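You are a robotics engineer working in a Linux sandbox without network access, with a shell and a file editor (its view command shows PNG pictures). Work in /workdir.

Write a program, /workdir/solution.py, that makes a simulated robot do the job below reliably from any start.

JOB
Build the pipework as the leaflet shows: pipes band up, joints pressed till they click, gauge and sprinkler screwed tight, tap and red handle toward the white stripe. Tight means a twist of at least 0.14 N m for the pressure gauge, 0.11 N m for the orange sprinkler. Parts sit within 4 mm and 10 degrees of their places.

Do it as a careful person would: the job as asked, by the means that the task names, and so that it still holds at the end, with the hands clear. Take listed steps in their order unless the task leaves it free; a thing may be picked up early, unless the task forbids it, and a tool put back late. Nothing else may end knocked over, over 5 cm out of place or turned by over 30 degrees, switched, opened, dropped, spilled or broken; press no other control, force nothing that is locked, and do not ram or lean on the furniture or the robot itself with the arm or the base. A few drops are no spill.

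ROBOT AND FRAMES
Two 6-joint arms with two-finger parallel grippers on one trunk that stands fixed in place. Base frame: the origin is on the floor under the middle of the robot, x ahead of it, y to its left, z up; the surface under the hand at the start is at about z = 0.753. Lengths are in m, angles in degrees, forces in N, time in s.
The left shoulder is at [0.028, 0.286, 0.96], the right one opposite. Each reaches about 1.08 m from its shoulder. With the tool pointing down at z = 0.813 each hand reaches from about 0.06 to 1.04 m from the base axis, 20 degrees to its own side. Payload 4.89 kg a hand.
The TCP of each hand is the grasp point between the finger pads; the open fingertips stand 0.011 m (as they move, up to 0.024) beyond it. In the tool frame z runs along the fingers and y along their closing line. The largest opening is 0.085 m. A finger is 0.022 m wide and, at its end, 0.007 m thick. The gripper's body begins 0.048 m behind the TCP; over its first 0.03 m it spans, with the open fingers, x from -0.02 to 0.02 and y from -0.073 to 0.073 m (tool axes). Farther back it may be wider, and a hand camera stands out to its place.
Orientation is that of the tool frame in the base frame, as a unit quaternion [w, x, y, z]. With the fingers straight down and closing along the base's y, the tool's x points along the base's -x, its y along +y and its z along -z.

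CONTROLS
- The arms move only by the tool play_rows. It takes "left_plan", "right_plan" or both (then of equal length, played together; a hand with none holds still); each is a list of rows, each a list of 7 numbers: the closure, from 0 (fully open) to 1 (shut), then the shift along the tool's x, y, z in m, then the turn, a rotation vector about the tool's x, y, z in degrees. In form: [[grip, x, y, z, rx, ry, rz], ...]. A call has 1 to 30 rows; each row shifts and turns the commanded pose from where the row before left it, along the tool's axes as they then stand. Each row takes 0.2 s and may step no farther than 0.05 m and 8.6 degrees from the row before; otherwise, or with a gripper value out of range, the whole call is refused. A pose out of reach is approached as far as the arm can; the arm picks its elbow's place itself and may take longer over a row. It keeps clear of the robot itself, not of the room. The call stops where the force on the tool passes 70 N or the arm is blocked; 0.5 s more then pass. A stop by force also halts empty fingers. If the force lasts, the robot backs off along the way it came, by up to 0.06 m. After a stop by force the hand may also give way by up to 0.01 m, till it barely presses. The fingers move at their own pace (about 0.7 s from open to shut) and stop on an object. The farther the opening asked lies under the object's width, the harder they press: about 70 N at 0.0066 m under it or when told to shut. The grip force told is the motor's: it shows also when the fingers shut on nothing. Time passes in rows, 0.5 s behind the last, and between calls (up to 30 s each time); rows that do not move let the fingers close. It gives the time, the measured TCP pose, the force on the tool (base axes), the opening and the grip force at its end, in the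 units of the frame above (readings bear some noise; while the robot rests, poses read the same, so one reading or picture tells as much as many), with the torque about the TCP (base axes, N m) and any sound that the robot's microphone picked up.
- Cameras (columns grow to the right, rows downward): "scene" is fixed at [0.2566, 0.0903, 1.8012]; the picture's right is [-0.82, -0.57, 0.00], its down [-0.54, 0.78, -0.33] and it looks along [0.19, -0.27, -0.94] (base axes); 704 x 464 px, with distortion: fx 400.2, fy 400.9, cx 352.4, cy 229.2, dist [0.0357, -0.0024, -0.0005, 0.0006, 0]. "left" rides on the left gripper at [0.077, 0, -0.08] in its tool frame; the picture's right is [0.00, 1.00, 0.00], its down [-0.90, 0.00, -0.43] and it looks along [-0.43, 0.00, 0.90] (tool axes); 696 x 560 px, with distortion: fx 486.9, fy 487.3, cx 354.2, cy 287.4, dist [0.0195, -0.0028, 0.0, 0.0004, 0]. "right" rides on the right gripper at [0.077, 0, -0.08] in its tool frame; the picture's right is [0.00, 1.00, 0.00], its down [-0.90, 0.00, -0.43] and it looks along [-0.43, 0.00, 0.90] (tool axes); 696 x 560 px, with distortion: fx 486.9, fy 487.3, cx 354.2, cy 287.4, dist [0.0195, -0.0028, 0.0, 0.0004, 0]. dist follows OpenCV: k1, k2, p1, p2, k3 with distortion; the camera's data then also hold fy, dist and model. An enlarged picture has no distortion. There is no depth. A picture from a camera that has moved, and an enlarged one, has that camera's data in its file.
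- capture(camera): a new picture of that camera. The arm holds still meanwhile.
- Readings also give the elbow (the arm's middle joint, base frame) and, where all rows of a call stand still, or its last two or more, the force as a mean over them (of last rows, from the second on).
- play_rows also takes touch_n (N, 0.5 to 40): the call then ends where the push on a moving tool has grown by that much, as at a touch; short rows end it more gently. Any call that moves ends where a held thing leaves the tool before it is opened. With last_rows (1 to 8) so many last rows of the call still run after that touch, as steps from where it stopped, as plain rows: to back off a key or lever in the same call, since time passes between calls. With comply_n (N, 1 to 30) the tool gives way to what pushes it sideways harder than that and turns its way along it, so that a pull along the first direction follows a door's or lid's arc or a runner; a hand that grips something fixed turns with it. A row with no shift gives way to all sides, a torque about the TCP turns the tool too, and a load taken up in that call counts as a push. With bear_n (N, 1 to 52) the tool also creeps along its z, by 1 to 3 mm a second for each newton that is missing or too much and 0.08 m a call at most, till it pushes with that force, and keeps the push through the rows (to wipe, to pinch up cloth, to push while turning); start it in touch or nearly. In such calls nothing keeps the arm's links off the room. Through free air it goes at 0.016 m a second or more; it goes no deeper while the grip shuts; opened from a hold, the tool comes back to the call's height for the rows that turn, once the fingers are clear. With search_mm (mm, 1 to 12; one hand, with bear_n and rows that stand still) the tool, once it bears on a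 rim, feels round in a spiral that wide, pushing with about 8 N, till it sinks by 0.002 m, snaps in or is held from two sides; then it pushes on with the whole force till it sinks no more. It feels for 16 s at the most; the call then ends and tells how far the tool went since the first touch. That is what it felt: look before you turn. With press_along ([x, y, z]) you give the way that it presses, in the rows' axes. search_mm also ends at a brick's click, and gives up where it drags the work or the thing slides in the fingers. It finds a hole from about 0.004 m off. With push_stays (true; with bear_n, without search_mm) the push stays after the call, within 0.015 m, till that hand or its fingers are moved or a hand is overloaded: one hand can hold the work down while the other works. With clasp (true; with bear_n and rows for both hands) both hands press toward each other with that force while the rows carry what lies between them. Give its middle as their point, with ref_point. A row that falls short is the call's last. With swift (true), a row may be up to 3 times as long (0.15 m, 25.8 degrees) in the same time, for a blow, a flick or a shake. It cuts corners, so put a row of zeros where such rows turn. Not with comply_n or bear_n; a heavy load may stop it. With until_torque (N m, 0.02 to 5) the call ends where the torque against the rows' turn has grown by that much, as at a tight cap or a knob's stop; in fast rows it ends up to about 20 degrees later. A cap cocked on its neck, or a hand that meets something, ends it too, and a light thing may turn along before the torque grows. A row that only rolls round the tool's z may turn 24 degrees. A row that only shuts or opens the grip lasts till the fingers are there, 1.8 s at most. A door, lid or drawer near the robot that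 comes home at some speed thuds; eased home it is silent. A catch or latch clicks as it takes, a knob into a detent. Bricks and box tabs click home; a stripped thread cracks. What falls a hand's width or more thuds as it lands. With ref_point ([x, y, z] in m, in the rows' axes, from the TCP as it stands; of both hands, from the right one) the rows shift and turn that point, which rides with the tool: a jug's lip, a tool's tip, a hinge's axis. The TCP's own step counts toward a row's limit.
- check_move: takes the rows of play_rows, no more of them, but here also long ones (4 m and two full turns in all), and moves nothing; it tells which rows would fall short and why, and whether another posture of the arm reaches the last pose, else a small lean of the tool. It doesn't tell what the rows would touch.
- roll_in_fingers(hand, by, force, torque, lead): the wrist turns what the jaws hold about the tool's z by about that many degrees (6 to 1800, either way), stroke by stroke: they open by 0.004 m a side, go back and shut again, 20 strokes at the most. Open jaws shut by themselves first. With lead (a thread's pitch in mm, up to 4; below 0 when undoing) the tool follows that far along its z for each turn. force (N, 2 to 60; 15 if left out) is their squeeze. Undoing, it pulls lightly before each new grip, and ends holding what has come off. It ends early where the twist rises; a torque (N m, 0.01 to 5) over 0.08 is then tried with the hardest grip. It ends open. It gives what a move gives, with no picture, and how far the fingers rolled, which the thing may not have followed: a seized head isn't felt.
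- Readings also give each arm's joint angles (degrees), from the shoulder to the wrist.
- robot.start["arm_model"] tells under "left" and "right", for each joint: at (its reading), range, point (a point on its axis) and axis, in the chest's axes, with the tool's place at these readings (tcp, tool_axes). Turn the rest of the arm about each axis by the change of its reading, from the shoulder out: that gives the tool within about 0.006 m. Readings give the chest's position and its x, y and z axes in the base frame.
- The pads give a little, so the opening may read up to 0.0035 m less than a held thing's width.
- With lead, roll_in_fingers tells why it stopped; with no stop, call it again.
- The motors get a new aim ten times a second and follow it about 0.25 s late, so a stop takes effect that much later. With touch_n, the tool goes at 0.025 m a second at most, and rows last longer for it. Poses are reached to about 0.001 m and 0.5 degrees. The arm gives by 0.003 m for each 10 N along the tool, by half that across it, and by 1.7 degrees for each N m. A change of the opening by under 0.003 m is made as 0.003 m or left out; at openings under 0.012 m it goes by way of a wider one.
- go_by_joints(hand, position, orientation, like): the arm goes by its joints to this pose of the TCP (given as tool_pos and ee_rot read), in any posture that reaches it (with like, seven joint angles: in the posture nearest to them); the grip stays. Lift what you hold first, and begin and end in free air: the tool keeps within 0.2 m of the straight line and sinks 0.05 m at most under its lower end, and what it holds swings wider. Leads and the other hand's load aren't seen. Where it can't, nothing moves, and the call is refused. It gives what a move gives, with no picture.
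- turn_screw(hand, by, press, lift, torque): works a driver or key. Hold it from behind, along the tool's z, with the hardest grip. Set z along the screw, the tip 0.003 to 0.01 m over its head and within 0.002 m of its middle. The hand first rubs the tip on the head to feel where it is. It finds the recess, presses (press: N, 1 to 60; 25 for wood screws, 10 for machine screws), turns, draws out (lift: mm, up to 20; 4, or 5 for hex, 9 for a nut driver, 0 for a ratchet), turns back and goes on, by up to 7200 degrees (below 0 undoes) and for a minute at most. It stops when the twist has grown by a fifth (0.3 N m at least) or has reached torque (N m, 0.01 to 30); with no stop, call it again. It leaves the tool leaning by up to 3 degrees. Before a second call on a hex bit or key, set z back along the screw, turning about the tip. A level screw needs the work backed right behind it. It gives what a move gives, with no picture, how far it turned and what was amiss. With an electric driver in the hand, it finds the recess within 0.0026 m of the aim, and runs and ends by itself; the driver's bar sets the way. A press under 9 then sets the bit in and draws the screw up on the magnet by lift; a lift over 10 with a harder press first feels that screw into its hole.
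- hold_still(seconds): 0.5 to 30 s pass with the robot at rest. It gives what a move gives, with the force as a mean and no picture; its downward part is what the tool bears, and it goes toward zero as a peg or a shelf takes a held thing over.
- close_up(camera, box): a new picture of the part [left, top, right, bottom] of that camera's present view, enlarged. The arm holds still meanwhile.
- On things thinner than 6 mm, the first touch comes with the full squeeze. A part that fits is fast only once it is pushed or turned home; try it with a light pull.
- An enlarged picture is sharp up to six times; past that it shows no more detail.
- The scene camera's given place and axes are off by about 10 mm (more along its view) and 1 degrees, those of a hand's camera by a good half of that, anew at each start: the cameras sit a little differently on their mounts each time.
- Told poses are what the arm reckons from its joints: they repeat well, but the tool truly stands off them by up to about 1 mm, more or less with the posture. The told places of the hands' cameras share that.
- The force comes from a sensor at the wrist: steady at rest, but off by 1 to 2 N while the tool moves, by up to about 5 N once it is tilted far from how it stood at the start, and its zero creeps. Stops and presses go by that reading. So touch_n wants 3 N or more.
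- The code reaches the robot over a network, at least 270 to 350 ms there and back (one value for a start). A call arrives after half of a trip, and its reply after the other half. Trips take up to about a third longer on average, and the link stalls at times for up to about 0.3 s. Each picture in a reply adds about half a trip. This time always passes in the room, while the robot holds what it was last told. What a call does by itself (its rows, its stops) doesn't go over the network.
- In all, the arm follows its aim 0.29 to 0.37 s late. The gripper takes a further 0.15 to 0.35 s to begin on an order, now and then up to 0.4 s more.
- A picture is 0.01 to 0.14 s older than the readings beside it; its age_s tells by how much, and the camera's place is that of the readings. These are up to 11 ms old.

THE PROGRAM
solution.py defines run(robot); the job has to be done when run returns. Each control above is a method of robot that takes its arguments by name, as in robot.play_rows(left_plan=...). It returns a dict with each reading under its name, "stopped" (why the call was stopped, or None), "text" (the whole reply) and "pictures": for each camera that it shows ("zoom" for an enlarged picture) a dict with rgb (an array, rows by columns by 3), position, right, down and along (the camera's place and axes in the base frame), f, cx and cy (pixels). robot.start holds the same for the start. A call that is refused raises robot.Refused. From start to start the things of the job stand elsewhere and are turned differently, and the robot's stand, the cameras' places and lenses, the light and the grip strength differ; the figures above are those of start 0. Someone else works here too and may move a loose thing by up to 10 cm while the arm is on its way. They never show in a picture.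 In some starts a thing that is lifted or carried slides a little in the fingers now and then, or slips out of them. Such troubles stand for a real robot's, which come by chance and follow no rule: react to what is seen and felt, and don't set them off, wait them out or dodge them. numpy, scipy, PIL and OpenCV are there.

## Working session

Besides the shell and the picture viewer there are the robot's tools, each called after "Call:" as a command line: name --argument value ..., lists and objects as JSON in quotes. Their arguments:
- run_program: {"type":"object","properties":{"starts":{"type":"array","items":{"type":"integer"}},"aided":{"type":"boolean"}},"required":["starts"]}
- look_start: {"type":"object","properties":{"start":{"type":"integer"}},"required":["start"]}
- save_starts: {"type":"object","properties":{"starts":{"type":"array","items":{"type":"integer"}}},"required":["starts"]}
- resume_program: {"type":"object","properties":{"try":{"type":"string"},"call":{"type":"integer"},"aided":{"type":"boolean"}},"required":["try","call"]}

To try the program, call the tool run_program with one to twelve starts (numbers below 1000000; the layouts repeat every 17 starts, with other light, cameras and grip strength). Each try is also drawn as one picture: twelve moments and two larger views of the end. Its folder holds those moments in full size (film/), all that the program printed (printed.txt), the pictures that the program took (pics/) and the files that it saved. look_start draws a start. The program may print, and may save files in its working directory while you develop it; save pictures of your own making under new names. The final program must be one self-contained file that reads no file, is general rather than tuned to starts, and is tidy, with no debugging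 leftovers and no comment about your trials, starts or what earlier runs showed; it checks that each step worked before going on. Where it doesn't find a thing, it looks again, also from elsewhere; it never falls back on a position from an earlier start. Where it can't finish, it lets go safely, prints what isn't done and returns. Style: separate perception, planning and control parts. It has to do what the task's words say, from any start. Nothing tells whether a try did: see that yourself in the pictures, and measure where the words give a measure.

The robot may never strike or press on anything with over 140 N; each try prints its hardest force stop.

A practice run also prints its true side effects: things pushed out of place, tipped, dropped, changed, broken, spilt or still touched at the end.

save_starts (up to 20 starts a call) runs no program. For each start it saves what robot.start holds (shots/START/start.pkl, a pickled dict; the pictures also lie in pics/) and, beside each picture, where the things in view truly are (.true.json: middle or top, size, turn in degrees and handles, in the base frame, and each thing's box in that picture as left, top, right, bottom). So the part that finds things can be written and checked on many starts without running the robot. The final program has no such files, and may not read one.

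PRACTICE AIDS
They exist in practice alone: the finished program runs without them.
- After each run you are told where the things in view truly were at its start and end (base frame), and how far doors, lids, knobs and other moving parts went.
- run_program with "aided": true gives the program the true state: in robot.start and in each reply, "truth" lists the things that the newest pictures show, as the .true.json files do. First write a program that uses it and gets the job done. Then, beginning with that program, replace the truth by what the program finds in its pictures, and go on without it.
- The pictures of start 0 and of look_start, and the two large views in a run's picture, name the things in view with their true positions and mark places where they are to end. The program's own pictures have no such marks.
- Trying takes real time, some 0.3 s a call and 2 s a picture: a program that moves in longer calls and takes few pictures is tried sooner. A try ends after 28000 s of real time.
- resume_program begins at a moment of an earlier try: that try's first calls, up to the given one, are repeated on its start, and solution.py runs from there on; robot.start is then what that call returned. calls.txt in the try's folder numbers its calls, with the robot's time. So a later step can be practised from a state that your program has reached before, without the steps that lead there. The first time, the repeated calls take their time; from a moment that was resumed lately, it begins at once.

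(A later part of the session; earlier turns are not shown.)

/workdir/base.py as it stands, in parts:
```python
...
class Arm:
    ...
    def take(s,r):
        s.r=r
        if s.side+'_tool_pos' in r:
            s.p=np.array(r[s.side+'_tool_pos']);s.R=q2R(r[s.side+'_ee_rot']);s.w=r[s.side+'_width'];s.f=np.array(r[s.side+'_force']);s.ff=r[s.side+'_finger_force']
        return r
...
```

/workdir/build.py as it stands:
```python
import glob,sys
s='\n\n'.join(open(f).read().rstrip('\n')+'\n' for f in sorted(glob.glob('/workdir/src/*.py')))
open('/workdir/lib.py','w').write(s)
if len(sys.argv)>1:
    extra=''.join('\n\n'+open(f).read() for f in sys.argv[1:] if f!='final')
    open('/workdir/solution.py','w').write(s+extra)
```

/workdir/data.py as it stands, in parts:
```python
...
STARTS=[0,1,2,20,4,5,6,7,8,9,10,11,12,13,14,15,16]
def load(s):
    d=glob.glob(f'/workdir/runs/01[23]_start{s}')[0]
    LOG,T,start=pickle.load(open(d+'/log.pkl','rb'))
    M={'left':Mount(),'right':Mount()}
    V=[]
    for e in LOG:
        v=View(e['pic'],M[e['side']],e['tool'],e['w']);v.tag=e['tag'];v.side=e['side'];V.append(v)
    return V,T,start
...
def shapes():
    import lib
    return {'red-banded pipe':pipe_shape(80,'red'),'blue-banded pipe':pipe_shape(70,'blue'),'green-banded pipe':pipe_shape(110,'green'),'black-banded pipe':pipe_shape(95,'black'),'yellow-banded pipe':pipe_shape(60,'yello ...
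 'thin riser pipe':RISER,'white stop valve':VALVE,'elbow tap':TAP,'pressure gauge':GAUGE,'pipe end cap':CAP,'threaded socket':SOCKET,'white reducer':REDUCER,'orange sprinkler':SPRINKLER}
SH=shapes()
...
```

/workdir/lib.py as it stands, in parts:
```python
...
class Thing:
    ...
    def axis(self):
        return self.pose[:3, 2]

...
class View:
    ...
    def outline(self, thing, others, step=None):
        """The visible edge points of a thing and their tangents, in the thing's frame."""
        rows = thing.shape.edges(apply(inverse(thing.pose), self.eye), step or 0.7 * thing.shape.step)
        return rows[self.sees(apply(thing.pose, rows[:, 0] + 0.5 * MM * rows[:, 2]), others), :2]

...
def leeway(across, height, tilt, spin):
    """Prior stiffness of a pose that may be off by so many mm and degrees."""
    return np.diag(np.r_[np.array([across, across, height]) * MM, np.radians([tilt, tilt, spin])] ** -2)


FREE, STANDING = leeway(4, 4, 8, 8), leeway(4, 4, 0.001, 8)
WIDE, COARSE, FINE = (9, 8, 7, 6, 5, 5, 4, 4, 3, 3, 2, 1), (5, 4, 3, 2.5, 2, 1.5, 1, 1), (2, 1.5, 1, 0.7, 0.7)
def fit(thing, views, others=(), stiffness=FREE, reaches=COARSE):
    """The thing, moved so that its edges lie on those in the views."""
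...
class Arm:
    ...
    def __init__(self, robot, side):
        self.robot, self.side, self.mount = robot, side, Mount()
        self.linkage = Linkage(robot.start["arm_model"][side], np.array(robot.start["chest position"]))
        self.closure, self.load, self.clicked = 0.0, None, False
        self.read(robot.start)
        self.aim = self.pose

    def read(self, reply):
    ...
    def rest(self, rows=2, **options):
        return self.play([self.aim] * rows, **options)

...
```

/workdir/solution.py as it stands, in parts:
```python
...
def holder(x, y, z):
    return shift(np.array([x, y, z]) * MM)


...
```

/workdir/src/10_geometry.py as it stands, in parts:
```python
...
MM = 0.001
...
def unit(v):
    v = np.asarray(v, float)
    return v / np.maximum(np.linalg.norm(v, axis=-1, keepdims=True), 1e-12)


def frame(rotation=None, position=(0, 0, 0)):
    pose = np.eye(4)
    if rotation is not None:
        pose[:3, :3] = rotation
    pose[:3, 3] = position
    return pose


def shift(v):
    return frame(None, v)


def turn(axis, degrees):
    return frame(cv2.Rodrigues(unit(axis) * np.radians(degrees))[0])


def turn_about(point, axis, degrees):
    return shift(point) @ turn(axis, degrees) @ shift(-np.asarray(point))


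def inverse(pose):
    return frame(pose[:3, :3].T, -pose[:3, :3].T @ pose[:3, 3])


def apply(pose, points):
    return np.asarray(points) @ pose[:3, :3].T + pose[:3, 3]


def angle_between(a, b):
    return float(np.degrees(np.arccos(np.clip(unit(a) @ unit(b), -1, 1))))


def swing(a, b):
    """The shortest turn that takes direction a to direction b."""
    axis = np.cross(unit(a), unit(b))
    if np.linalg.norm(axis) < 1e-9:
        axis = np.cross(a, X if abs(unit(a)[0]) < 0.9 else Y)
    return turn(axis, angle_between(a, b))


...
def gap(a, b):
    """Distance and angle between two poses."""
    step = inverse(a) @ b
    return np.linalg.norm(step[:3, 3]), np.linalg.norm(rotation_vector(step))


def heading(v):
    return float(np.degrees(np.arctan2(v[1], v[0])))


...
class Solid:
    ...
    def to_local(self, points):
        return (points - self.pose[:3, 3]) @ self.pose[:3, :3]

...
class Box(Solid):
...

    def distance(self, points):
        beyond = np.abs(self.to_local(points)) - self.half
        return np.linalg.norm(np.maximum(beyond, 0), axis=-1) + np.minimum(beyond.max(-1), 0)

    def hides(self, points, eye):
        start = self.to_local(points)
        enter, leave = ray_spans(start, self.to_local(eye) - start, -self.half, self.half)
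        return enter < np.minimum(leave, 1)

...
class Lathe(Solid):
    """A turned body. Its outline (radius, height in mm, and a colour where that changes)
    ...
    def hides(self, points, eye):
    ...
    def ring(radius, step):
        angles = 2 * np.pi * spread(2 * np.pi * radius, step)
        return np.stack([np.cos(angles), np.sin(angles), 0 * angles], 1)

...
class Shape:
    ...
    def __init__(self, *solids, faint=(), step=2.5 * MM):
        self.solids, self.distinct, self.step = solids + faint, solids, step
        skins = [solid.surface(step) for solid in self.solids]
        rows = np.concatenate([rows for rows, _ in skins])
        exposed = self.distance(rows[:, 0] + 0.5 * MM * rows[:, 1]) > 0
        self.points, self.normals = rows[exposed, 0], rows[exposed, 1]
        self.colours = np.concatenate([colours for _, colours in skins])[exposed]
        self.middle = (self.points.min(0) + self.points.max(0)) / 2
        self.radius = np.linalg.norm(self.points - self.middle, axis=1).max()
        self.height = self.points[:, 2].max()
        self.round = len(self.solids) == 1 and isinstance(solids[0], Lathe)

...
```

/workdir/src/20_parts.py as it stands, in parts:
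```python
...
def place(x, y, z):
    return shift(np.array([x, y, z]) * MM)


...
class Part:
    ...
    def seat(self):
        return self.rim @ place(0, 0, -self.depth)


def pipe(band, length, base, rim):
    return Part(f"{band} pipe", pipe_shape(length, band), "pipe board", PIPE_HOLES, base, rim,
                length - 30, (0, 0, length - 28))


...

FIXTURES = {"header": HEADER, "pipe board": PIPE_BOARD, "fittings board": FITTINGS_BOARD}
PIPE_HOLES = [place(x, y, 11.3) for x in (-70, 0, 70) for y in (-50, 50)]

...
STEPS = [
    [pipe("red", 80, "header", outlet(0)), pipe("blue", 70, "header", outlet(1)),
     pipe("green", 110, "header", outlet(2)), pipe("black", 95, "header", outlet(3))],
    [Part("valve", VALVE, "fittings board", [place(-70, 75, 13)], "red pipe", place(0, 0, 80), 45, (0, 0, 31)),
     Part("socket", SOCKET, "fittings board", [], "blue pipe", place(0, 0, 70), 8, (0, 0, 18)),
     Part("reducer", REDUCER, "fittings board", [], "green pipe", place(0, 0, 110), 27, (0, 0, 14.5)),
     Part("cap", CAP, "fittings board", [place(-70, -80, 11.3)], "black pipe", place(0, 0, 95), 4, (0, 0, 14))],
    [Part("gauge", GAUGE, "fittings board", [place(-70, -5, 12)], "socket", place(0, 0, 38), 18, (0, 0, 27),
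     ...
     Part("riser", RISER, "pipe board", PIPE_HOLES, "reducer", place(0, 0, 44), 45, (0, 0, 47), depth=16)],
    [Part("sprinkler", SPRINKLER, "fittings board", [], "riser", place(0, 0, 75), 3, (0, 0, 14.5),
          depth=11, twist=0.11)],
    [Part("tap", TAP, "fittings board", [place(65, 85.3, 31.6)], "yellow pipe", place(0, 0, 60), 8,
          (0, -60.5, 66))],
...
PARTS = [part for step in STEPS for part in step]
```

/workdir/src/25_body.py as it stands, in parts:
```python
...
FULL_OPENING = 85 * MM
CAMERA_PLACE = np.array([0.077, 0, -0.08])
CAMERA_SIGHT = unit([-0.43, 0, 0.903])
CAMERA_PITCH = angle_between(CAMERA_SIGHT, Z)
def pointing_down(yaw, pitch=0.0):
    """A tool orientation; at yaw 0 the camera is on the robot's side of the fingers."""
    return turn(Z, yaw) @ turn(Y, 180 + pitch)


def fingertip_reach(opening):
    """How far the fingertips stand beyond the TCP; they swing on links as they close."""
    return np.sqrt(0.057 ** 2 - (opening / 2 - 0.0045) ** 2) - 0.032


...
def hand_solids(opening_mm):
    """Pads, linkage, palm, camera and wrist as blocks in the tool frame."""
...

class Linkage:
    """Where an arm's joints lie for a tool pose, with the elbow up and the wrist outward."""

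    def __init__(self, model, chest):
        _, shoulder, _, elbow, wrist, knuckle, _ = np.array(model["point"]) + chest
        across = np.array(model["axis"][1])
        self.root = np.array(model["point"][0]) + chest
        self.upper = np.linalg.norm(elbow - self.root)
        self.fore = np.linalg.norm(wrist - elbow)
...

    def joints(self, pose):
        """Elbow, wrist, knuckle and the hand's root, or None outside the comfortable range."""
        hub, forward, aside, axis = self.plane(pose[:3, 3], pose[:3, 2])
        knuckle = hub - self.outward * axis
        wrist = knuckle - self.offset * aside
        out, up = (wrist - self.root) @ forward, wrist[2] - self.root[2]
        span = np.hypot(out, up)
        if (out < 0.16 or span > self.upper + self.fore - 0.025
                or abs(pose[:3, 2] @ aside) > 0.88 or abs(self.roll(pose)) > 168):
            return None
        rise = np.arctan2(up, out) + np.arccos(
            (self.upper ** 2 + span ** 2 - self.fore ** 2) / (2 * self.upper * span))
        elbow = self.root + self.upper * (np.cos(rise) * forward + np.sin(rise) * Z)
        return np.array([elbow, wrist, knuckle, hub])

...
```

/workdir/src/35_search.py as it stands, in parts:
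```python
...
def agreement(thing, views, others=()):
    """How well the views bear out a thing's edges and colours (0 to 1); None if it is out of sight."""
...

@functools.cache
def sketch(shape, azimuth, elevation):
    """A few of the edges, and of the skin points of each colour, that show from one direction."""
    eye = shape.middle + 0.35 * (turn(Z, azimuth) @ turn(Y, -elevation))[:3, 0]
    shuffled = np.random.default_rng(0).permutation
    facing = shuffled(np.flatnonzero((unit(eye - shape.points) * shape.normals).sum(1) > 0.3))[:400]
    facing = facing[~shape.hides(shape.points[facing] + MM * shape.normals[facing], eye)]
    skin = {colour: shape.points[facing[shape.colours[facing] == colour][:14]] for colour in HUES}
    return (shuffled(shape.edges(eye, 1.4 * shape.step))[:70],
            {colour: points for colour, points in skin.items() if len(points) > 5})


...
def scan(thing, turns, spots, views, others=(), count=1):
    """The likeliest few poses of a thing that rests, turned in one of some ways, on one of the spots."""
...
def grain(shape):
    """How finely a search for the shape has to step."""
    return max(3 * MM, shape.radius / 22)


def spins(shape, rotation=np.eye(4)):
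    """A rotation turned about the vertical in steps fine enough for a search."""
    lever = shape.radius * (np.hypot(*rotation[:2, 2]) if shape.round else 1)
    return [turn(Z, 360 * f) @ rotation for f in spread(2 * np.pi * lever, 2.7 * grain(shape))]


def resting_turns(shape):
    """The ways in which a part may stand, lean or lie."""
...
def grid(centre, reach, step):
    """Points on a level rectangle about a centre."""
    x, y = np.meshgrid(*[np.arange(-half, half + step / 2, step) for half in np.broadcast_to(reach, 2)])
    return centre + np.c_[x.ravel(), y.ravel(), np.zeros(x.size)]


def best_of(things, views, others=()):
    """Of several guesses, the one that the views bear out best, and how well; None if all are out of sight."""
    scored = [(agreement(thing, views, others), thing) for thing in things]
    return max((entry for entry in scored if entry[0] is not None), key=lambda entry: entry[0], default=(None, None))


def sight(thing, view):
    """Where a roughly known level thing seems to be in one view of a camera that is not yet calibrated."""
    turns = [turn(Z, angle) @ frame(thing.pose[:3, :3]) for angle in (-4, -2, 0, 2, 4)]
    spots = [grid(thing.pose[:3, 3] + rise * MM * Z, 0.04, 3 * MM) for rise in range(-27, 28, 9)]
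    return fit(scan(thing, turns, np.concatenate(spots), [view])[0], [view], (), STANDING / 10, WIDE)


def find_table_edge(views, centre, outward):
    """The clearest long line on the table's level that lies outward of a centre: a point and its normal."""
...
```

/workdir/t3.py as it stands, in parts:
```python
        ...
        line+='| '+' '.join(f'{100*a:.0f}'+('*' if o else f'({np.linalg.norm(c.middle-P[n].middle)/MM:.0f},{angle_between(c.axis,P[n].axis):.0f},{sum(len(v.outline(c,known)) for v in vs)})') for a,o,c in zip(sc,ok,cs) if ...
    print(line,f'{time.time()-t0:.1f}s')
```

View /workdir/v/a.jpg

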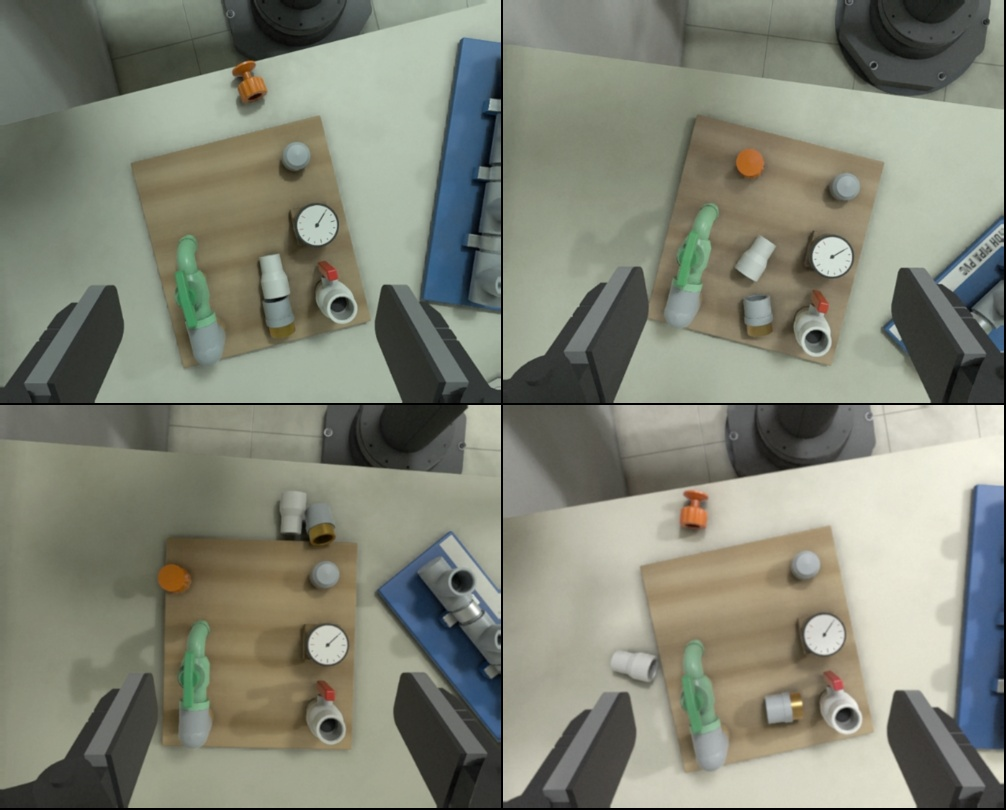

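```bash
cd /workdir && python3 - <<'E'
import re
def sub(f,a,b):
    s=open(f).read(); assert s.count(a)==1,(f,a,s.count(a)); open(f,'w').write(s.replace(a,b))
g='src/10_geometry.py'
sub(g,'''    def distance(self, points):
        beyond = np.abs(self.to_local(points)) - self.half''','''    def lattice(self, step, margin=0.0):
        """Points all over the block, its edges included, when it is grown by a margin."""
        half = self.half + margin
        lines = [np.linspace(-1, 1, int(np.ceil(2 * size / step)) + 1) for size in half]
        points = np.stack(np.meshgrid(*lines), -1).reshape(-1, 3)
        return apply(self.pose, half * points[np.abs(points).max(1) == 1])

    def distance(self, points):
        beyond = np.abs(self.to_local(points)) - self.half''')
sub(g,'''        self.middle = (self.points.min(0)''','''        self.hull = np.concatenate([self.points] + [solid.lattice(step) for solid in self.solids
                                                    if isinstance(solid, Box)])
        self.middle = (self.points.min(0)''')
sub(g,'''def heading(v):''','''def raised(pose, height):
    return shift(height * Z) @ pose


def flat(v):
    return np.asarray(v) * (1, 1, 0)


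def heading(v):''')
b='src/25_body.py'
sub(b,'''class Linkage:''','''@functools.cache
def hand_hull(opening_mm):
    """Points around the hand; all but the pads get some room to spare."""
    solids = hand_solids(opening_mm)
    return np.concatenate([solid.lattice(4 * MM) for solid in solids[:2]]
                          + [solid.lattice(7 * MM, 1.5 * MM) for solid in solids[2:10]]
                          + [solid.lattice(10 * MM, 4 * MM) for solid in solids[10:13]]
                          + [solid.lattice(18 * MM, 6 * MM) for solid in solids[13:]])


class Linkage:''')
sub(b,'''    def joints(self, pose):
        """Elbow, wrist, knuckle and the hand's root, or None outside the comfortable range."""''','''    def chain(self, pose):
        """Points along the arm from the elbow to the hand, or None outside the comfortable range."""''')
sub(b,'abs(self.roll(pose)) > 168','abs(self.roll(pose)) > ROLL_LIMIT')
sub(b,'''        return np.array([elbow, wrist, knuckle, hub])''','''        return np.concatenate([np.linspace(elbow, wrist, 9), np.linspace(wrist, knuckle, 4),
                               np.linspace(knuckle, hub, 3)])''')
sub(b,'''CAMERA_PLACE =''','''ROLL_LIMIT = 173
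ARM_RADIUS = 0.075
CAMERA_PLACE =''')
sub(b,'''def fingertip_reach''','''def looking_at(target, distance, yaw, pitch=CAMERA_PITCH):
    """The tool pose from which the hand's camera faces a target; by default from straight above."""
    rotation = pointing_down(yaw, pitch)
    return shift(target - apply(rotation, CAMERA_PLACE + distance * CAMERA_SIGHT)) @ rotation


def fingertip_reach''')
p='src/20_parts.py'
sub(p,'''PIPE_HOLES =''','''DECKS = {"header": 9.8 * MM, "pipe board": 26.8 * MM, "fittings board": 10.8 * MM}
PIPE_HOLES =''')
sub(p,'''        return self.rim @ place(0, 0, -self.depth)
''','''        return self.rim @ place(0, 0, -self.depth)

    def at(self, pose):
        return Thing(self.name, self.shape, pose)
''')
E
cat > src/40_world.py <<'E'
# ======================================================================================
# Perception: what is known of the things on the table
# ======================================================================================

TABLE_HEIGHT = 0.753
PLAUSIBLE, CONVINCING = 0.2, 0.28
RESTING, ANCHORED = leeway(4, 0.05, 1, 8), leeway(1, 0.001, 0.001, 1)
PINCHED = np.diag(np.r_[np.array([0.5, 0.3, 1]) * MM, np.radians([0.1, 1.5, 3])] ** -2)


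class World:
    """The things found so far, the parts that are built in, and planes that the arms stay behind."""

    def __init__(self):
        self.things, self.last_seen, self.built, self.bounds = {}, {}, [], []
        self.table = TABLE_HEIGHT

    def __getitem__(self, name):
        return self.things[name]

    def __contains__(self, name):
        return name in self.things

    def put(self, thing):
        self.things[thing.name], self.last_seen[thing.name] = thing, thing.middle
        if thing.name == "header":
            self.table = thing.pose[2, 3]
            for part in self.built:
                self.put(part.at(self.seat(part)))

    def forget(self, name):
        self.things.pop(name, None)

    def others(self, name=None):
        return [thing for thing in self.things.values() if thing.name != name]

    def seat(self, part):
        return self[part.base].pose @ part.seat

    def misfit(self, part, thing):
        """How far a part is beside and above its seat, and by what angle it is off."""
        offset = inverse(self.seat(part)) @ thing.pose
        angle = angle_between(offset[:3, 2], Z) if part.shape.round else gap(offset, np.eye(4))[1]
        return np.hypot(*offset[:2, 3]), offset[2, 3], angle

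    def is_started(self, part):
        """Whether a part already sits on its base, home or not."""
        beside, above, angle = self.misfit(part, self[part.name])
        return beside < 3.5 * MM and -3 * MM < above < part.depth * MM and angle < 8

    def free_holders(self, part):
        poses = [self[part.board].pose @ holder for holder in part.holders]
        feet = np.array([other.pose[:3, 3] for other in self.others(part.name)])
        return [pose for pose in poses if np.linalg.norm(feet - pose[:3, 3], axis=1).min() > 15 * MM]

    def resting_spots(self, part, centre, reach):
        """Places around a centre where a part could rest."""
        table = grid(np.r_[centre[:2], self.table], reach, grain(part.shape))
        decks = [(self[name], table + height * Z) for name, height in DECKS.items()]
        spots = np.concatenate([table] + [level[deck.distance(level) < 4 * MM] for deck, level in decks])
        for other in self.others(part.name):
            spots = spots[other.distance(spots + 8 * MM * Z) > 0]
        return spots

    def guess_fixture(self, name, views):
        """The likeliest few places of a fixture in wide views of the table."""
        shape = FIXTURES[name]
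        spots = grid(np.array([0.62, 0, self.table]), (0.3, 0.7), grain(shape))
        return scan(Thing(name, shape, np.eye(4)), spins(shape), spots, views, self.others(name), count=3)

    def find_fixture(self, guess, view):
        """Look for a fixture near a guess in one view from above."""
        spots = grid(np.r_[guess.pose[:2, 3], self.table], 0.13, grain(guess.shape))
        poses = [found.pose for found in scan(guess, spins(guess.shape), spots, [view], count=3)]
        score, best = best_of([sight(guess.at(pose), view) for pose in poses + [poses[0] @ turn(Z, 90)]], [view])
        if score > CONVINCING:
            self.put(best)
        return score > CONVINCING

    def orient_board(self, name, views):
        """A board looks the same from both ends; the parts in its holders tell which way it lies."""
        def stocked(board):
            return sum(best_of([fit(part.at(board.pose @ holder), views, [board]) for holder in part.holders],
                               views, [board])[0] for part in PARTS if part.board == name)
        self.put(max((self[name].at(self[name].pose @ turn(Z, angle)) for angle in (0, 180)), key=stocked))

    def set_bounds(self, views=()):
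        """Keep off the wall at the table's right edge, and off the leaflet and the wall at the back."""
        board = self["fittings board"].pose[:3, 3]
        right = unit(flat(board - self["pipe board"].pose[:3, 3]))
        clarity, *side = find_table_edge(views, board, right) if views else (0,)
        back = np.cross(Z, right)
        foot = board + back * max(0.19, ((self["header"].points - board) @ back).max() + 0.02)
        self.bounds = [side if clarity > 0.4 else (board + 0.29 * right, right),
                       (foot, unit(back - 0.466 * Z)), (foot + 0.18 * back, back)]

    def confirm(self, name, views, stiffness=FREE, hidden_by=()):
        """Refit a known thing. True if the views bear it out, False if not, None if it is out of sight."""
        others = [*self.others(name), *hidden_by]
        thing = fit(self[name], views, others, stiffness)
        score = agreement(thing, views, others)
        if score is None:
            return None
        if score > PLAUSIBLE:
            self.put(thing)
        return score > PLAUSIBLE

    def find_in_holders(self, part, views):
        others = self.others(part.name)
        score, best = best_of([fit(part.at(pose), views, others, RESTING) for pose in self.free_holders(part)],
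                              views, others)
        if score > PLAUSIBLE:
            self.put(best)
        return score > PLAUSIBLE

    def find_loose(self, part, views, centre, reach):
        """Look for a part around a centre, however it rests. It counts only if two views show it."""
        others, spots = self.others(part.name), self.resting_spots(part, centre, reach)
        guesses = scan(part.at(np.eye(4)), resting_turns(part.shape), spots, views, others, count=6)
        guesses += [self[part.name]] if part.name in self else []
        fitted = [fit(guess, views, others) for guess in guesses]
        score, best = best_of([thing for thing in fitted
                               if sum(len(view.outline(thing, others)) > 30 for view in views) > 1], views, others)
        self.forget(part.name)
        if score > CONVINCING:
            self.put(fit(best, views, others, FREE, FINE))
        return score > CONVINCING

    def review(self, views, centre, reach):
        """Check the loose parts around a centre, and look for those that should be there but are not."""
        near = [part for part in PARTS if part not in self.built and part.name in self.last_seen
                and np.linalg.norm(flat(self.last_seen[part.name] - centre)) < reach]
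        for part in near:
            if part.name in self and self.confirm(part.name, views) is False:
                self.forget(part.name)
        for part in [part for part in near if part.name not in self and not self.find_in_holders(part, views)]:
            self.find_loose(part, views, centre, reach)


def find_in_hand(expected, view):
    """Where a held part is, given where it was; None if the view does not show it there."""
    axes = np.kron(np.eye(2), view.tool[:3, :3])
    pads, hinge = apply(view.tool, 0.012 * Z), view.tool[:3, 1]
    slips = [shift(-drop * MM * Z) @ turn_about(pads, hinge, angle)
             for drop, angle in ((0, 0), (7, 0), (14, 0), (0, -12), (0, 12), (0, -28), (0, 28))]
    fitted = [fit(expected.at(slip @ expected.pose), [view], (), axes @ PINCHED @ axes.T) for slip in slips]
    (first, _), (score, best) = best_of(fitted[:1], [view]), best_of(fitted, [view])
    if score < 0.7 * PLAUSIBLE:
        return None
    return fit(best if score > 1.15 * first else fitted[0], [view], (), axes @ PINCHED @ axes.T, FINE)
E
cat > src/50_planning.py <<'E'
# ======================================================================================
# Planning
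# ======================================================================================


class Terrain:
    """A height map of the things on the table, widened by each of several margins.
    Whatever stays above it can come straight down and go straight up."""

    CELL, CORNER, SIZE = 1.5 * MM, np.array([0.15, -0.9]), (640, 1200)
    MARGINS = (1, 2, 3, 4, 8, 14)

    def __init__(self, things, table):
        heights = np.full(self.SIZE, table, np.float32)
        for thing in things:
            points = apply(thing.pose, thing.shape.hull)
            np.maximum.at(heights.ravel(), self.cells(points), points[:, 2].astype(np.float32))
        heights = cv2.morphologyEx(heights, cv2.MORPH_CLOSE, np.ones((5, 5), np.uint8))
        self.heights, self.layers = heights.ravel(), []
        for width in range(1, self.MARGINS[-1] + 1):
            kernel = cv2.getStructuringElement(cv2.MORPH_CROSS if width % 2 else cv2.MORPH_RECT, (3, 3))
            heights = cv2.dilate(heights, kernel)
            if width in self.MARGINS:
                self.layers.append(heights.ravel())

    def cells(self, points):
        places = np.clip(((points[..., :2] - self.CORNER) / self.CELL).astype(int), 0, np.array(self.SIZE) - 1)
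        return places[..., 0] * self.SIZE[1] + places[..., 1]

    def clearance(self, points):
        """The widest margin by which the points stay off everything; 0 if they do not."""
        cells, clearance = self.cells(points), 0.0
        for margin, layer in zip(self.MARGINS, self.layers):
            if (layer[cells] > points[:, 2] - 1.5 * MM).any():
                break
            clearance = margin * self.CELL
        return clearance

    def lift(self, points):
        """How far the points have to rise to pass well over everything."""
        return (self.layers[-1][self.cells(points)] - points[:, 2]).max() + 20 * MM

    def room(self, spots):
        """The radius of the level ground around each spot."""
        radii = np.arange(2, 75, 4) * MM
        around = spots[:, None, None] + radii[:, None, None] * Lathe.ring(1, 0.2)
        level = (np.abs(self.heights[self.cells(around)] - around[..., 2]) < 3 * MM).all(2)
        return 4 * MM * np.cumprod(level, axis=1).sum(1)


@dataclass
class Grasp:
    """A way to hold a part."""

    part: Part
    hold: np.ndarray  # the part's pose in the tool frame
    width: float
    opening: float  # wide enough to come down around the part and to leave it
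    merit: float

    @property
    def slant(self):
        """The angle between the hand and the part's axis; 0 for a grasp from its top."""
        return angle_between(self.hold[:3, 2], -Z)

    def tool(self, pose):
        """Where the tool is when the part is at a pose."""
        return pose @ inverse(self.hold)


def plumb(thing):
    """The pose of a thing that stands, rid of a slight lean."""
    if angle_between(thing.axis, Z) > 5:
        return thing.pose
    return shift(thing.middle) @ swing(thing.axis, Z) @ shift(-thing.middle) @ thing.pose


def jaw_frames(part, thing):
    """Tool frames, set between the fingertips, from which a part might be pinched; each with a merit."""
    tilt = angle_between(thing.axis, Z)
    if tilt < 35:
        for spin in range(0, 360, 15) if part.shape.round else (0, 180, -25, 25, 155, 205):
            merit = 0 if part.shape.round or spin % 180 == 0 else -2
            for higher in (0, 4):
                yield thing.pose @ place(0, 0, part.tip_height + higher) @ pointing_down(spin), merit - higher / 2
        return
    waist = apply(thing.pose, np.array(part.waist) * MM)
    for toward in range(0, 360, 45) if tilt > 155 else [heading(thing.axis)]:
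        for lean, pitch, flip, bite in itertools.product(
                (0, -12, 12), (0, -20, 20, 30, 35, 40, 50, 55, 60, 65), (0, 180), (6, 3, 11, 15)):
            rotation = turn(thing.axis, lean) @ pointing_down(toward, pitch) @ turn(Z, flip)
            yield shift(waist) @ rotation @ place(0, 0, bite), -abs(lean) / 6 - 2.5 * (bite < 6) + bite / 20
    if part.shape.round and part.shape.height < 0.05 and abs(tilt - 90) < 25:
        down = unit(thing.axis * thing.axis[2] - Z)
        lengthwise = frame(np.c_[np.cross(thing.axis, down), thing.axis, down], thing.middle)
        for pitch, flip, bite in itertools.product((0, -20, 20), (0, 180), (11, 8)):
            yield lengthwise @ turn(Y, pitch) @ turn(Z, flip) @ place(0, 0, bite), bite / 3 - 5


def pinch(thing, jaws):
    """The tool pose that centres the jaws on a thing, the width that they close to, and the
    opening with which they just pass it on their way down. None if it offers no hold there."""
    def span(drop):
        x, y, z = apply(inverse(raised(jaws, drop)) @ thing.pose, thing.shape.hull).T
        return y[(np.abs(x) < 11 * MM) & (z < 0) & (z > -0.037)]
    between = span(0)
    if len(between) < 10 or not 10 * MM < np.ptp(between) < 0.06:
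        return None
    middle, width = (between.max() + between.min()) / 2, np.ptp(between)
    passing = 2 * np.abs(np.concatenate([between, span(0.012), span(0.024)]) - middle).max()
    return jaws @ shift([0, middle, -fingertip_reach(width)]), width, passing


class Planner:
    """Chooses poses and paths for one arm among the things as they are now known."""

    UNDERSIDE = ARM_RADIUS * np.r_[[-Z], unit(Lathe.ring(1, 0.8) - Z), Lathe.ring(1, 0.8)]

    def __init__(self, world, linkage, start, partner=(), without=None):
        self.world, self.linkage, self.start, self.partner = world, linkage, start, np.reshape(partner, (-1, 1, 3))
        self.terrain = Terrain(world.others(without), world.table)

    def body(self, pose, riders):
        """Points around the arm and those that ride with the tool; None where the arm may not go."""
        chain = self.linkage.chain(pose)
        if chain is None:
            return None
        riders = apply(pose, riders)
        for point, normal in self.world.bounds:
            if max((chain @ normal).max() + ARM_RADIUS, (riders @ normal).max()) > point @ normal:
                return None
        if (np.linalg.norm(self.partner - np.r_[chain, riders[::60]], axis=2) < 2 * ARM_RADIUS).any():
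            return None
        return np.r_[riders, (chain[:, None] + self.UNDERSIDE).reshape(-1, 3)]

    def clearance(self, pose, opening):
        body = self.body(pose, hand_hull(round(opening / MM)))
        return 0.0 if body is None else self.terrain.clearance(body)

    def effort(self, pose):
        """A small penalty for a long way to a pose, and for one near the wrist's limit."""
        roll = self.linkage.roll(pose)
        return abs(roll - self.linkage.roll(self.start)) / 200 + max(0.0, abs(roll) - 150) / 8

    def route(self, goal, riders):
        """Corners of a path to a goal: up as far as needed, across, and down."""
        def leg(start, end):
            poses = self.linkage.between(start, end, np.linspace(0, 1, 25))
            bodies = [self.body(pose, riders) for pose in poses]
            lifts = [(pose[2, 3], self.terrain.lift(apply(pose, riders) if body is None else body))
                     for pose, body in zip(poses, bodies)]
            cruise = max(map(sum, lifts)) if any(lift > 0 for _, lift in lifts) else 0
            corners = [raised(pose, cruise - pose[2, 3]) for pose in (start, end) if pose[2, 3] < cruise - MM]
            return corners + [end], sum(body is None for body in bodies)

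        def detour(share):
            middle = (self.start[:3, 3] + goal[:3, 3]) / 2
            position = middle + share * (np.array([0.55, 0, self.world.table + 0.3]) - middle)
            via = self.linkage.pose(position, -Z, (self.linkage.roll(self.start) + self.linkage.roll(goal)) / 2)
            return [first + second for first, second in zip(leg(self.start, via), leg(via, goal))]

        corners, faults = leg(self.start, goal)
        if faults:
            corners, faults = min([(corners, faults), detour(0.3), detour(0.7)], key=lambda path: path[1])
        return corners

    def parking(self):
        """A tucked-in pose, swung as far outward as the room allows."""
        root = self.linkage.root
        for angle in range(35, -15, -5):
            spot = apply(turn(Z, np.sign(root[1]) * angle), [0.3, self.linkage.offset, 0.24])
            pose = self.linkage.pose(root + spot, -Z, 0)
            if self.body(shift(0.02 * np.sign(root[1]) * Y) @ pose, hand_hull(85)) is not None:
                break
        return pose

    def viewpoints(self, target, distance, count, pitches=(5, -8), name=None):
        """Poses that show a target from directions well apart, in an order that spares the wrist."""
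        options = []
        for farther, pitch, yaw in itertools.product((1, 1.25, 1.55), pitches, range(0, 360, 20)):
            pose = looking_at(target, farther * distance, yaw, pitch)
            body, eye = self.body(pose, hand_hull(85)), apply(pose, CAMERA_PLACE)
            if body is not None and self.terrain.lift(body) < 0:
                hidden = name and any(other.hides(target[None], eye)[0] for other in self.world.others(name))
                options.append((pose, eye - target, 25 * farther + 40 * bool(hidden) + 12 * self.effort(pose)))
        chosen = []
        while options and len(chosen) < count:
            merits = [min([50] + [angle_between(line, other) for _, other, _ in chosen]) - cost
                      for _, line, cost in options]
            chosen.append(options.pop(int(np.argmax(merits))))
        poses = sorted((pose for pose, _, _ in chosen), key=self.linkage.roll)
        return poses[::-1] if poses and self.effort(poses[-1]) < self.effort(poses[0]) else poses

    def grasps(self, part, thing, slants=(0, 180), least_merit=-9):
        """The ways in which the hand can take a part that rests somewhere, best first."""
        thing, grasps = thing.at(plumb(thing)), []
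        for jaws, merit in jaw_frames(part, thing):
            slant = angle_between(jaws[:3, 2], -thing.axis)
            if merit < least_merit or not slants[0] <= slant <= slants[1] or self.linkage.chain(jaws) is None:
                continue
            pose, width, passing = pinch(thing, jaws) or (None, 0, 0)
            if pose is None or (slant < 1 and abs((inverse(jaws) @ pose)[1, 3]) > MM):
                continue
            options = []
            for opening in np.minimum(passing + np.array([14, 9, 5]) * MM, FULL_OPENING):
                stretch = fingertip_reach(width) - fingertip_reach(opening)
                clearance = self.clearance(pose @ shift(stretch * Z), opening)
                options.append((min(clearance, (opening - passing) / 2), opening))
                if clearance >= (opening - passing) / 2:
                    break
            clearance, opening = max(options)
            if clearance > 0 and self.clearance(pose, width) > 0:
                merit += clearance / MM - self.effort(pose) - angle_between(pose[:3, 2], -Z) / 60
                grasps.append(Grasp(part, inverse(pose) @ thing.pose, width, opening, merit))
        return sorted(grasps, key=lambda grasp: -grasp.merit)

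    def mounting(self, grasp):
        """The turn about its seat with which a held part is best built in, or None."""
        part, options = grasp.part, []
        for spin in range(0, 360, 15) if part.shape.round else [0]:
            goal = self.world.seat(part) @ turn(Z, spin)
            clearance = min(self.clearance(grasp.tool(goal @ turn(Z, -stroke)), grasp.width + 12 * MM)
                            for stroke in (range(0, 160, 13) if part.twist else [0]))
            if clearance > 0 and grasp.slant < 25:
                options.append((min(clearance / MM, 12) / 3 - self.effort(grasp.tool(goal)), spin))
        return turn(Z, max(options)[1]) if options else None

    @functools.cached_property
    def free_spots(self):
        """Roomy level places on the fittings board and on the table between the boards, best first."""
        board, pipes = (self.world[name].pose for name in ("fittings board", "pipe board"))
        row = shift((board[:3, 3] + pipes[:3, 3]) / 2) @ turn(Z, heading(board[:3, 3] - pipes[:3, 3]))
        spots = np.r_[apply(board, grid(DECKS["fittings board"] * Z, 0.1, 0.01)),
                      apply(row, grid(np.zeros(3), (gap(board, pipes)[0] / 2, 0.1), 0.015))]
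        rooms, chosen = self.terrain.room(spots), []
        merits = np.minimum(rooms, 0.05) - 0.05 * np.linalg.norm(spots - self.start[:3, 3], axis=1)
        for k in np.argsort(-merits):
            if rooms[k] > 0.025 and all(np.linalg.norm(spots[k] - spot) > 0.035 for spot, _ in chosen):
                chosen.append((spots[k], rooms[k]))
        return chosen[:16]

    def placings(self, grasp, rotation):
        """Poses on free spots at which a held part, turned so, can be let go; the better ones first."""
        shape = grasp.part.shape
        points = apply(rotation, shape.points - shape.middle)
        resting = shift(-points[:, 2].min() * Z) @ rotation @ shift(-shape.middle)
        for spot, room in self.free_spots:
            if room > np.hypot(*points[:, :2].T).max() + 8 * MM:
                poses = [shift(spot) @ turn(Z, spin) @ resting for spin in range(0, 360, 20)]
                for pose in sorted(poses, key=lambda pose: self.effort(grasp.tool(pose))):
                    if all(self.clearance(grasp.tool(turn_about(spot, Z, leeway_angle) @ pose), grasp.opening)
                           > 5 * MM for leeway_angle in (0, -8, 8)):
                        yield pose

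    def standing(self, grasp):
        """Where a held part can be stood upright, or None. What would topple goes on its holder."""
        part = grasp.part
        if np.hypot(*part.shape.middle[:2]) < 15 * MM:
            return next(self.placings(grasp, np.eye(4)), None)
        return next((pose for pose in self.world.free_holders(part)
                     if self.clearance(grasp.tool(pose), grasp.opening) > 0), None)

    def laying(self, grasp):
        """Where a held part can be laid so that it is easy to stand up from there, or None."""
        approach = flat(grasp.hold[2, :3])
        if np.linalg.norm(approach) < 0.3:
            return None
        for pose in itertools.islice(self.placings(grasp, swing(approach, -Z)), 40):
            if self.righting(grasp.part, grasp.part.at(pose), least_merit=0):
                return pose
        return None

    def righting(self, part, thing, least_merit=-9):
        """A grasp with which a part that lies can be stood up, or None."""
        for grasp in self.grasps(part, thing, (25, 66), least_merit):
            upright = apply(grasp.tool(np.eye(4)), hand_hull(round(grasp.width / MM)))
            if grasp.merit > least_merit + 3 and upright[:, 2].min() > 1.5 * MM and self.standing(grasp) is not None:
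                return grasp
        return None

    def choose_grasp(self, part):
        """The grasp that brings a part nearest to being built in, and how many moves that will take."""
        thing = self.world[part.name]
        if angle_between(thing.axis, Z) < 35:
            return next(((grasp, 1) for grasp in self.grasps(part, thing)[:12]
                         if self.mounting(grasp) is not None), None)
        righting = self.righting(part, thing)
        for grasp in self.grasps(part, thing)[:6]:
            if righting and (righting.merit > 2 or righting.merit > grasp.merit - 1.5):
                break
            if self.laying(grasp) is not None:
                return grasp, 3
        return righting and (righting, 2)
E
python3 - <<'E'
def sub(f,a,b):
    s=open(f).read(); assert s.count(a)==1,(f,a,s.count(a)); open(f,'w').write(s.replace(a,b))
sub('/workdir/src/35_search.py','''    """Of several guesses, the one that the views bear out best, and how well; None if all are out of sight."""
    scored = [(agreement(thing, views, others), thing) for thing in things]
    return max((entry for entry in scored if entry[0] is not None), key=lambda entry: entry[0], default=(None, None))''','''    """How well the views bear out the best of several guesses, and that guess."""
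    scored = [(agreement(thing, views, others) or 0.0, thing) for thing in things]
    return max(scored, key=lambda entry: entry[0], default=(0.0, None))''')
E
cat > sub.py <<'E'
def sub(f,a,b):
    f=f if '/' in f or f.endswith('.py') else __import__('glob').glob(f'/workdir/src/{f}*')[0]
    s=open(f).read(); assert s.count(a)==1,(f,a,s.count(a)); open(f,'w').write(s.replace(a,b))
E
cat > t5.py <<'E'
# offline planning dry run on the 17 layouts
from data import *
import time,sys
G=pickle.load(open('gt.pkl','rb'));C=pickle.load(open('cal.pkl','rb'))
NAMES={'red pipe':'red-banded pipe','blue pipe':'blue-banded pipe','green pipe':'green-banded pipe','black pipe':'black-banded pipe','yellow pipe':'yellow-banded pipe','riser':'thin riser pipe','valve':'white stop valve','tap':'elbow tap','gauge':'pressure gauge','cap':'pipe end cap','socket':'threaded socket','reducer':'white reducer','sprinkler':'orange sprinkler'}
st=pickle.load(open('shots/0/start.pkl','rb'))
LK={sd:Linkage(st['arm_model'][sd],np.array(st['chest position'])) for sd in('left','right')}
def world(s):
    w=World();c=C[s]
    for n,k in (('header','H'),('pipe board','PB'),('fittings board','FB')): w.put(Thing(n,FIXTURES[n],c[k]))
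    for p in PARTS: w.put(p.at(G[s][NAMES[p.name]]))
    w.set_bounds();b=w.bounds[0];w.bounds[0]=(b[0]+.025*b[1],b[1])
    return w
def dry(w,verbose=True):
    park={sd:Planner(w,LK[sd],np.eye(4)).parking() for sd in LK};at=dict(park);line='';ok=True
    def pl(sd,wo=None):
        o='left' if sd=='right' else 'right'
        return Planner(w,LK[sd],at[sd],np.r_[LK[o].chain(park[o]),apply(park[o],np.outer([0,-.08,-.16],Z))],wo)
    for step in STEPS:
        for it in range(14):
            pend=[p for p in step if p not in w.built]
            if not pend: break
            ch=None
            for k in (0,1):
                for p in pend:
                    sd=('left','right')[(p.board!='pipe board')^k]
                    ch=pl(sd,p.name).choose_grasp(p)
                    if ch: break
                if ch: break
            if not ch: return False,line+f' STUCK {[p.name for p in pend]}'
            g,n=ch;at[sd]=g.tool(plumb(w[p.name]));w.forget(p.name);P=pl(sd)
            if n==1:
                sp=P.mounting(g);w.built.append(p);w.put(p.at(w.seat(p)));at[sd]=g.tool(w.seat(p)@sp)
                if g.merit<4 or k: line+=f' {p.name}:{sd[0]}{g.merit:.0f}'
            else:
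                d=P.standing(g) if n==2 else P.laying(g)
                if d is None: return False,line+f' NODEST {p.name}'
                line+=f' {p.name[:3]}{"^~"[n-2]}{sd[0] if k else ""}(m{g.merit:.0f} t{angle_between(at[sd][:3,2],-Z):.0f} s{g.slant:.0f} w{g.width/MM:.0f})';w.put(p.at(d));at[sd]=g.tool(d)
        else: return False,line+' LOOP'
    return True,line
if __name__=='__main__':
  for s in [int(a) for a in sys.argv[1:]] or STARTS:
    t0=time.time();print(s,*dry(world(s)),f'{time.time()-t0:.1f}s')
E
export OMP_NUM_THREADS=1; python3 build.py && python3 t5.py
```

```text
0 False  STUCK ['valve', 'socket', 'reducer'] 2.3s
1 False  soc^(m2 t30 s61 w31) red~(m4 t5 s90 w44) red^(m6 t30 s60 w29) STUCK ['valve'] 3.0s
2 False  NODEST reducer 1.2s
20 False  soc~(m7 t0 s90 w31) soc^(m5 t30 s60 w31) red~(m6 t0 s95 w29) red^(m7 t30 s60 w29) STUCK ['valve'] 4.0s
4 False  soc^(m7 t30 s62 w31) red^(m6 t35 s61 w29) STUCK ['valve'] 1.9s
5 False  soc~(m5 t1 s90 w38) soc^(m5 t30 s60 w31) red~(m8 t0 s96 w29) red^(m4 t35 s55 w29) STUCK ['valve'] 6.2s
6 False  black pipe:r7 red~(m7 t0 s97 w29) red^(m6 t30 s60 w29) STUCK ['valve'] 2.9s
7 False  red pipe:r7 red^(m4 t35 s60 w29) STUCK ['valve'] 1.7s
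8 False  black pipe:r7 STUCK ['green pipe'] 0.6s
9 False  soc~(m5 t0 s89 w31) soc^(m6 t30 s60 w31) red~(m7 t0 s95 w29) red^(m4 t30 s60 w29) STUCK ['valve'] 4.0s
10 False  soc~(m7 t0 s91 w31) soc^(m3 t30 s60 w31) red~(m4 t0 s95 w29) red^(m7 t30 s60 w29) STUCK ['valve'] 3.8s
11 False  soc^(m5 t32 s42 w31) red^(m6 t35 s62 w29) STUCK ['valve'] 1.8s
12 False  soc~(m4 t20 s90 w38) soc^(m6 t35 s55 w31) red~(m8 t0 s98 w29) red^(m7 t30 s60 w29) STUCK ['valve'] 3.9s
13 False  soc~(m5 t1 s90 w38) soc^(m6 t30 s60 w31) red^(m6 t40 s56 w29) cap:l7 STUCK ['valve'] 2.6s
14 False  soc~(m7 t0 s90 w31) soc^(m7 t30 s60 w31) red~(m7 t0 s96 w29) red^(m3 t30 s60 w29) STUCK ['valve'] 4.0s
15 False  STUCK ['valve', 'socket', 'reducer'] 2.0s
16 False  soc~(m4 t12 s89 w31) soc^(m7 t30 s60 w31) red^(m6 t35 s60 w29) STUCK ['valve'] 2.9s
```

```bash
cd /workdir && export OMP_NUM_THREADS=1 && python3 - <<'E'
from sub import sub
sub('50','''else (0, 180, -25, 25, 155, 205):
            merit = 0 if part.shape.round or spin % 180 == 0 else -2''','''else (90, -90, 65, -65, 115, -115):
            merit = 0 if part.shape.round or abs(spin) == 90 else -2''')
E
python3 build.py && python3 t5.py; cat > q1.py <<'E'
from t5 import *
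for s,n,sd in ((6,'black pipe','left'),(7,'red pipe','left'),(8,'green pipe','left'),(13,'cap','right')):
    w=world(s);p=[p for p in PARTS if p.name==n][0]
    if n=='cap': w.built+=STEPS[0];w.put(w['header'])
    park={k:Planner(w,LK[k],np.eye(4)).parking() for k in LK};o='left' if sd=='right' else 'right'
    P=Planner(w,LK[sd],park[sd],np.r_[LK[o].chain(park[o]),apply(park[o],np.outer([0,-.08,-.16],Z))],n)
    g=P.grasps(p,w[n]);t=g[0].tool(w.seat(p));print(s,len(g),park['left'][:3,3],park['right'][:3,3],t[:3,3],LK[sd].chain(t) is None,LK[sd].upper,LK[sd].fore,LK[sd].offset, np.linalg.norm(t[:2,3]-LK[sd].root[:2]))
E
python3 q1.py
```

```text
0 False  STUCK ['socket', 'reducer'] 2.4s
1 False  soc^(m6 t30 s61 w31) red~(m4 t5 s90 w44) red^(m6 t30 s60 w29) spr^(m7 t30 s62 w29) STUCK ['tap'] 4.1s
2 False  NODEST reducer 1.2s
20 True  soc~(m7 t0 s90 w31) soc^(m5 t30 s60 w31) red~(m6 t0 s95 w29) red^(m7 t30 s60 w29) 3.8s
4 True  soc^(m6 t50 s42 w31) red^(m6 t35 s61 w29) 2.5s
5 False  soc~(m5 t1 s90 w38) NODEST socket 1.8s
6 False  black pipe:r7 red~(m7 t0 s97 w29) red^(m6 t30 s60 w29) STUCK ['riser'] 3.4s
7 True  red pipe:r7 red^(m3 t35 s60 w29) yellow pipe:r7 2.5s
8 False  black pipe:r7 STUCK ['green pipe'] 0.5s
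9 True  soc~(m7 t20 s109 w31) soc^(m7 t30 s60 w31) red~(m7 t0 s95 w29) red^(m4 t30 s60 w29) 5.0s
10 True  soc^(m4 t30 s61 w31) red~(m4 t0 s95 w29) red^(m7 t30 s60 w29) spr^(m6 t30 s60 w29) 3.6s
11 True  soc^(m4 t32 s42 w31) red^(m6 t35 s62 w29) spr^(m6 t30 s61 w29) 2.8s
12 True  soc~(m4 t20 s90 w38) soc^(m6 t35 s55 w31) red~(m7 t0 s98 w29) red^(m7 t30 s60 w29) sprinkler:r1 5.0s
13 True  soc~(m5 t1 s90 w38) soc^(m6 t35 s55 w31) red^(m6 t40 s56 w29) cap:l7 sprinkler:l7 3.9s
14 True  soc~(m7 t0 s90 w31) soc^(m7 t30 s60 w31) red~(m7 t0 s96 w29) red^(m3 t30 s60 w29) spr^(m6 t30 s61 w29) 5.3s
15 True  soc~(m3 t12 s90 w31) soc^(m6 t30 s60 w31) red~(m4 t12 s97 w29) red^(m6 t35 s55 w29) spr^(m6 t30 s62 w29) 4.7s
16 False  soc~(m4 t12 s89 w31) soc^(m7 t30 s60 w31) red^(m6 t35 s60 w29) valve:l7 STUCK ['tap'] 3.7s
6 46 [0.379 0.488 1.2  ] [ 0.378 -0.488  1.2  ] [ 0.792 -0.16   0.889] True 0.42505959582157415 0.3919184864228785 -0.12705502000000002 0.934196376952211
7 46 [0.379 0.488 1.2  ] [ 0.378 -0.488  1.2  ] [ 0.756 -0.132  0.866] True 0.42505959582157415 0.3919184864228785 -0.12705502000000002 0.8885223463866216
8 46 [0.379 0.488 1.2  ] [ 0.378 -0.488  1.2  ] [ 0.703 -0.224  0.892] True 0.42505959582157415 0.3919184864228785 -0.12705502000000002 0.9103149946947864
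13 24 [0.379 0.488 1.2  ] [ 0.377 -0.347  1.2  ] [0.761 0.163 0.904] True 0.42504223319571427 0.3919540151599419 0.12696663999999996 0.9118186697987233
```

```bash
cd /workdir && export OMP_NUM_THREADS=1 && cat > q1.py <<'E'
from t5 import *
w=world(0);w.forget('cap');w.forget('valve')
park=Planner(w,LK['right'],np.eye(4)).parking()
for n in ('socket','reducer'):
    p=[p for p in PARTS if p.name==n][0];P=Planner(w,LK['right'],park,(),n);t=w[n]
    for jaws,m in list(jaw_frames(p,t))[-12:]:
        r=pinch(t,jaws)
        if r is None: print('none');continue
        pose,wd,ps=r;o=ps+5*MM;b=P.body(pose,hand_hull(round(o/MM)))
        if b is None: print('nobody');continue
        d=P.terrain.layers[0][P.terrain.cells(b)]-b[:,2];k=d.argmax()
        print(n,round(wd/MM),round(ps/MM),round(d.max()/MM,1),(apply(inverse(pose),b[k])/MM).round(),(apply(inverse(w['fittings board'].pose),b[k])/MM).round())
for s in (2,5,0,8):
    w=world(s);w.forget('cap');w.forget('valve');w.forget('reducer');P=Planner(w,LK['right'],park)
    p=STEPS[1][2]
    for sl,fl in((60,180),(55,180),(50,180),(35,0),(30,0)):
        t=p.at(shift([.6,0,1])@turn(Y,90));jaws=shift(apply(t.pose,np.array(p.waist)*MM))@pointing_down(0,90-sl)@turn(Z,fl)@place(0,0,6)
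        pose,wd,ps=pinch(t,jaws);g=Grasp(p,inverse(pose)@t.pose,wd,wd+.014,0)
        print(s,round(g.slant),len(P.free_spots),len(list(P.placings(g,np.eye(4)))),end=' | ')
    print()
E
python3 q1.py
```

```text
socket 38 53 19.1 [-11. -36.  19.] [ -48. -167.    2.]
socket 38 45 16.4 [-11. -32.  21.] [ -49. -163.    5.]
socket 38 53 19.1 [11. 36. 19.] [ -48. -167.    2.]
socket 38 45 16.4 [11. 32. 21.] [ -49. -163.    5.]
socket 38 53 19.2 [-11. -36.  19.] [ -46. -168.    6.]
socket 38 53 14.6 [-11. -36.  19.] [ -47. -169.    9.]
socket 38 53 19.2 [11. 36. 19.] [ -46. -168.    6.]
socket 38 53 14.6 [11. 36. 19.] [ -47. -169.    9.]
socket 38 53 16.5 [-11. -36.  16.] [ -50. -167.    3.]
socket 38 53 17.2 [-11. -36.  19.] [ -50. -167.    2.]
socket 38 53 16.5 [11. 36. 16.] [ -50. -167.    3.]
socket 38 53 17.2 [11. 36. 19.] [ -50. -167.    2.]
reducer 44 46 9.6 [11. 33. 21.] [ -44. -118.    1.]
reducer 44 46 6.6 [ 7. 33. 21.] [ -40. -118.    4.]
reducer 44 46 9.6 [-11. -33.  21.] [ -44. -118.    1.]
reducer 44 46 6.6 [ -7. -33.  21.] [ -40. -118.    4.]
reducer 44 46 12.7 [11. 33. 21.] [ -40. -118.   -2.]
reducer 44 46 9.9 [11. 33. 21.] [ -41. -118.    0.]
reducer 44 46 12.7 [-11. -33.  21.] [ -40. -118.   -2.]
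reducer 44 46 9.9 [-11. -33.  21.] [ -41. -118.    0.]
reducer 44 46 12.7 [-11.  33.  21.] [ -26. -119.   -2.]
reducer 44 46 9.9 [-11.  33.  21.] [ -25. -119.    0.]
reducer 44 46 12.7 [ 11. -33.  21.] [ -26. -119.   -2.]
reducer 44 46 9.9 [ 11. -33.  21.] [ -25. -119.    0.]
2 60 16 8 | 2 55 16 22 | 2 50 16 34 | 2 35 16 77 | 2 30 16 99 | 
5 60 16 3 | 5 55 16 11 | 5 50 16 25 | 5 35 16 58 | 5 30 16 82 | 
0 60 16 13 | 0 55 16 39 | 0 50 16 48 | 0 35 16 103 | 0 30 16 122 | 
8 60 16 4 | 8 55 16 6 | 8 50 16 38 | 8 35 16 66 | 8 30 16 88 | 
```

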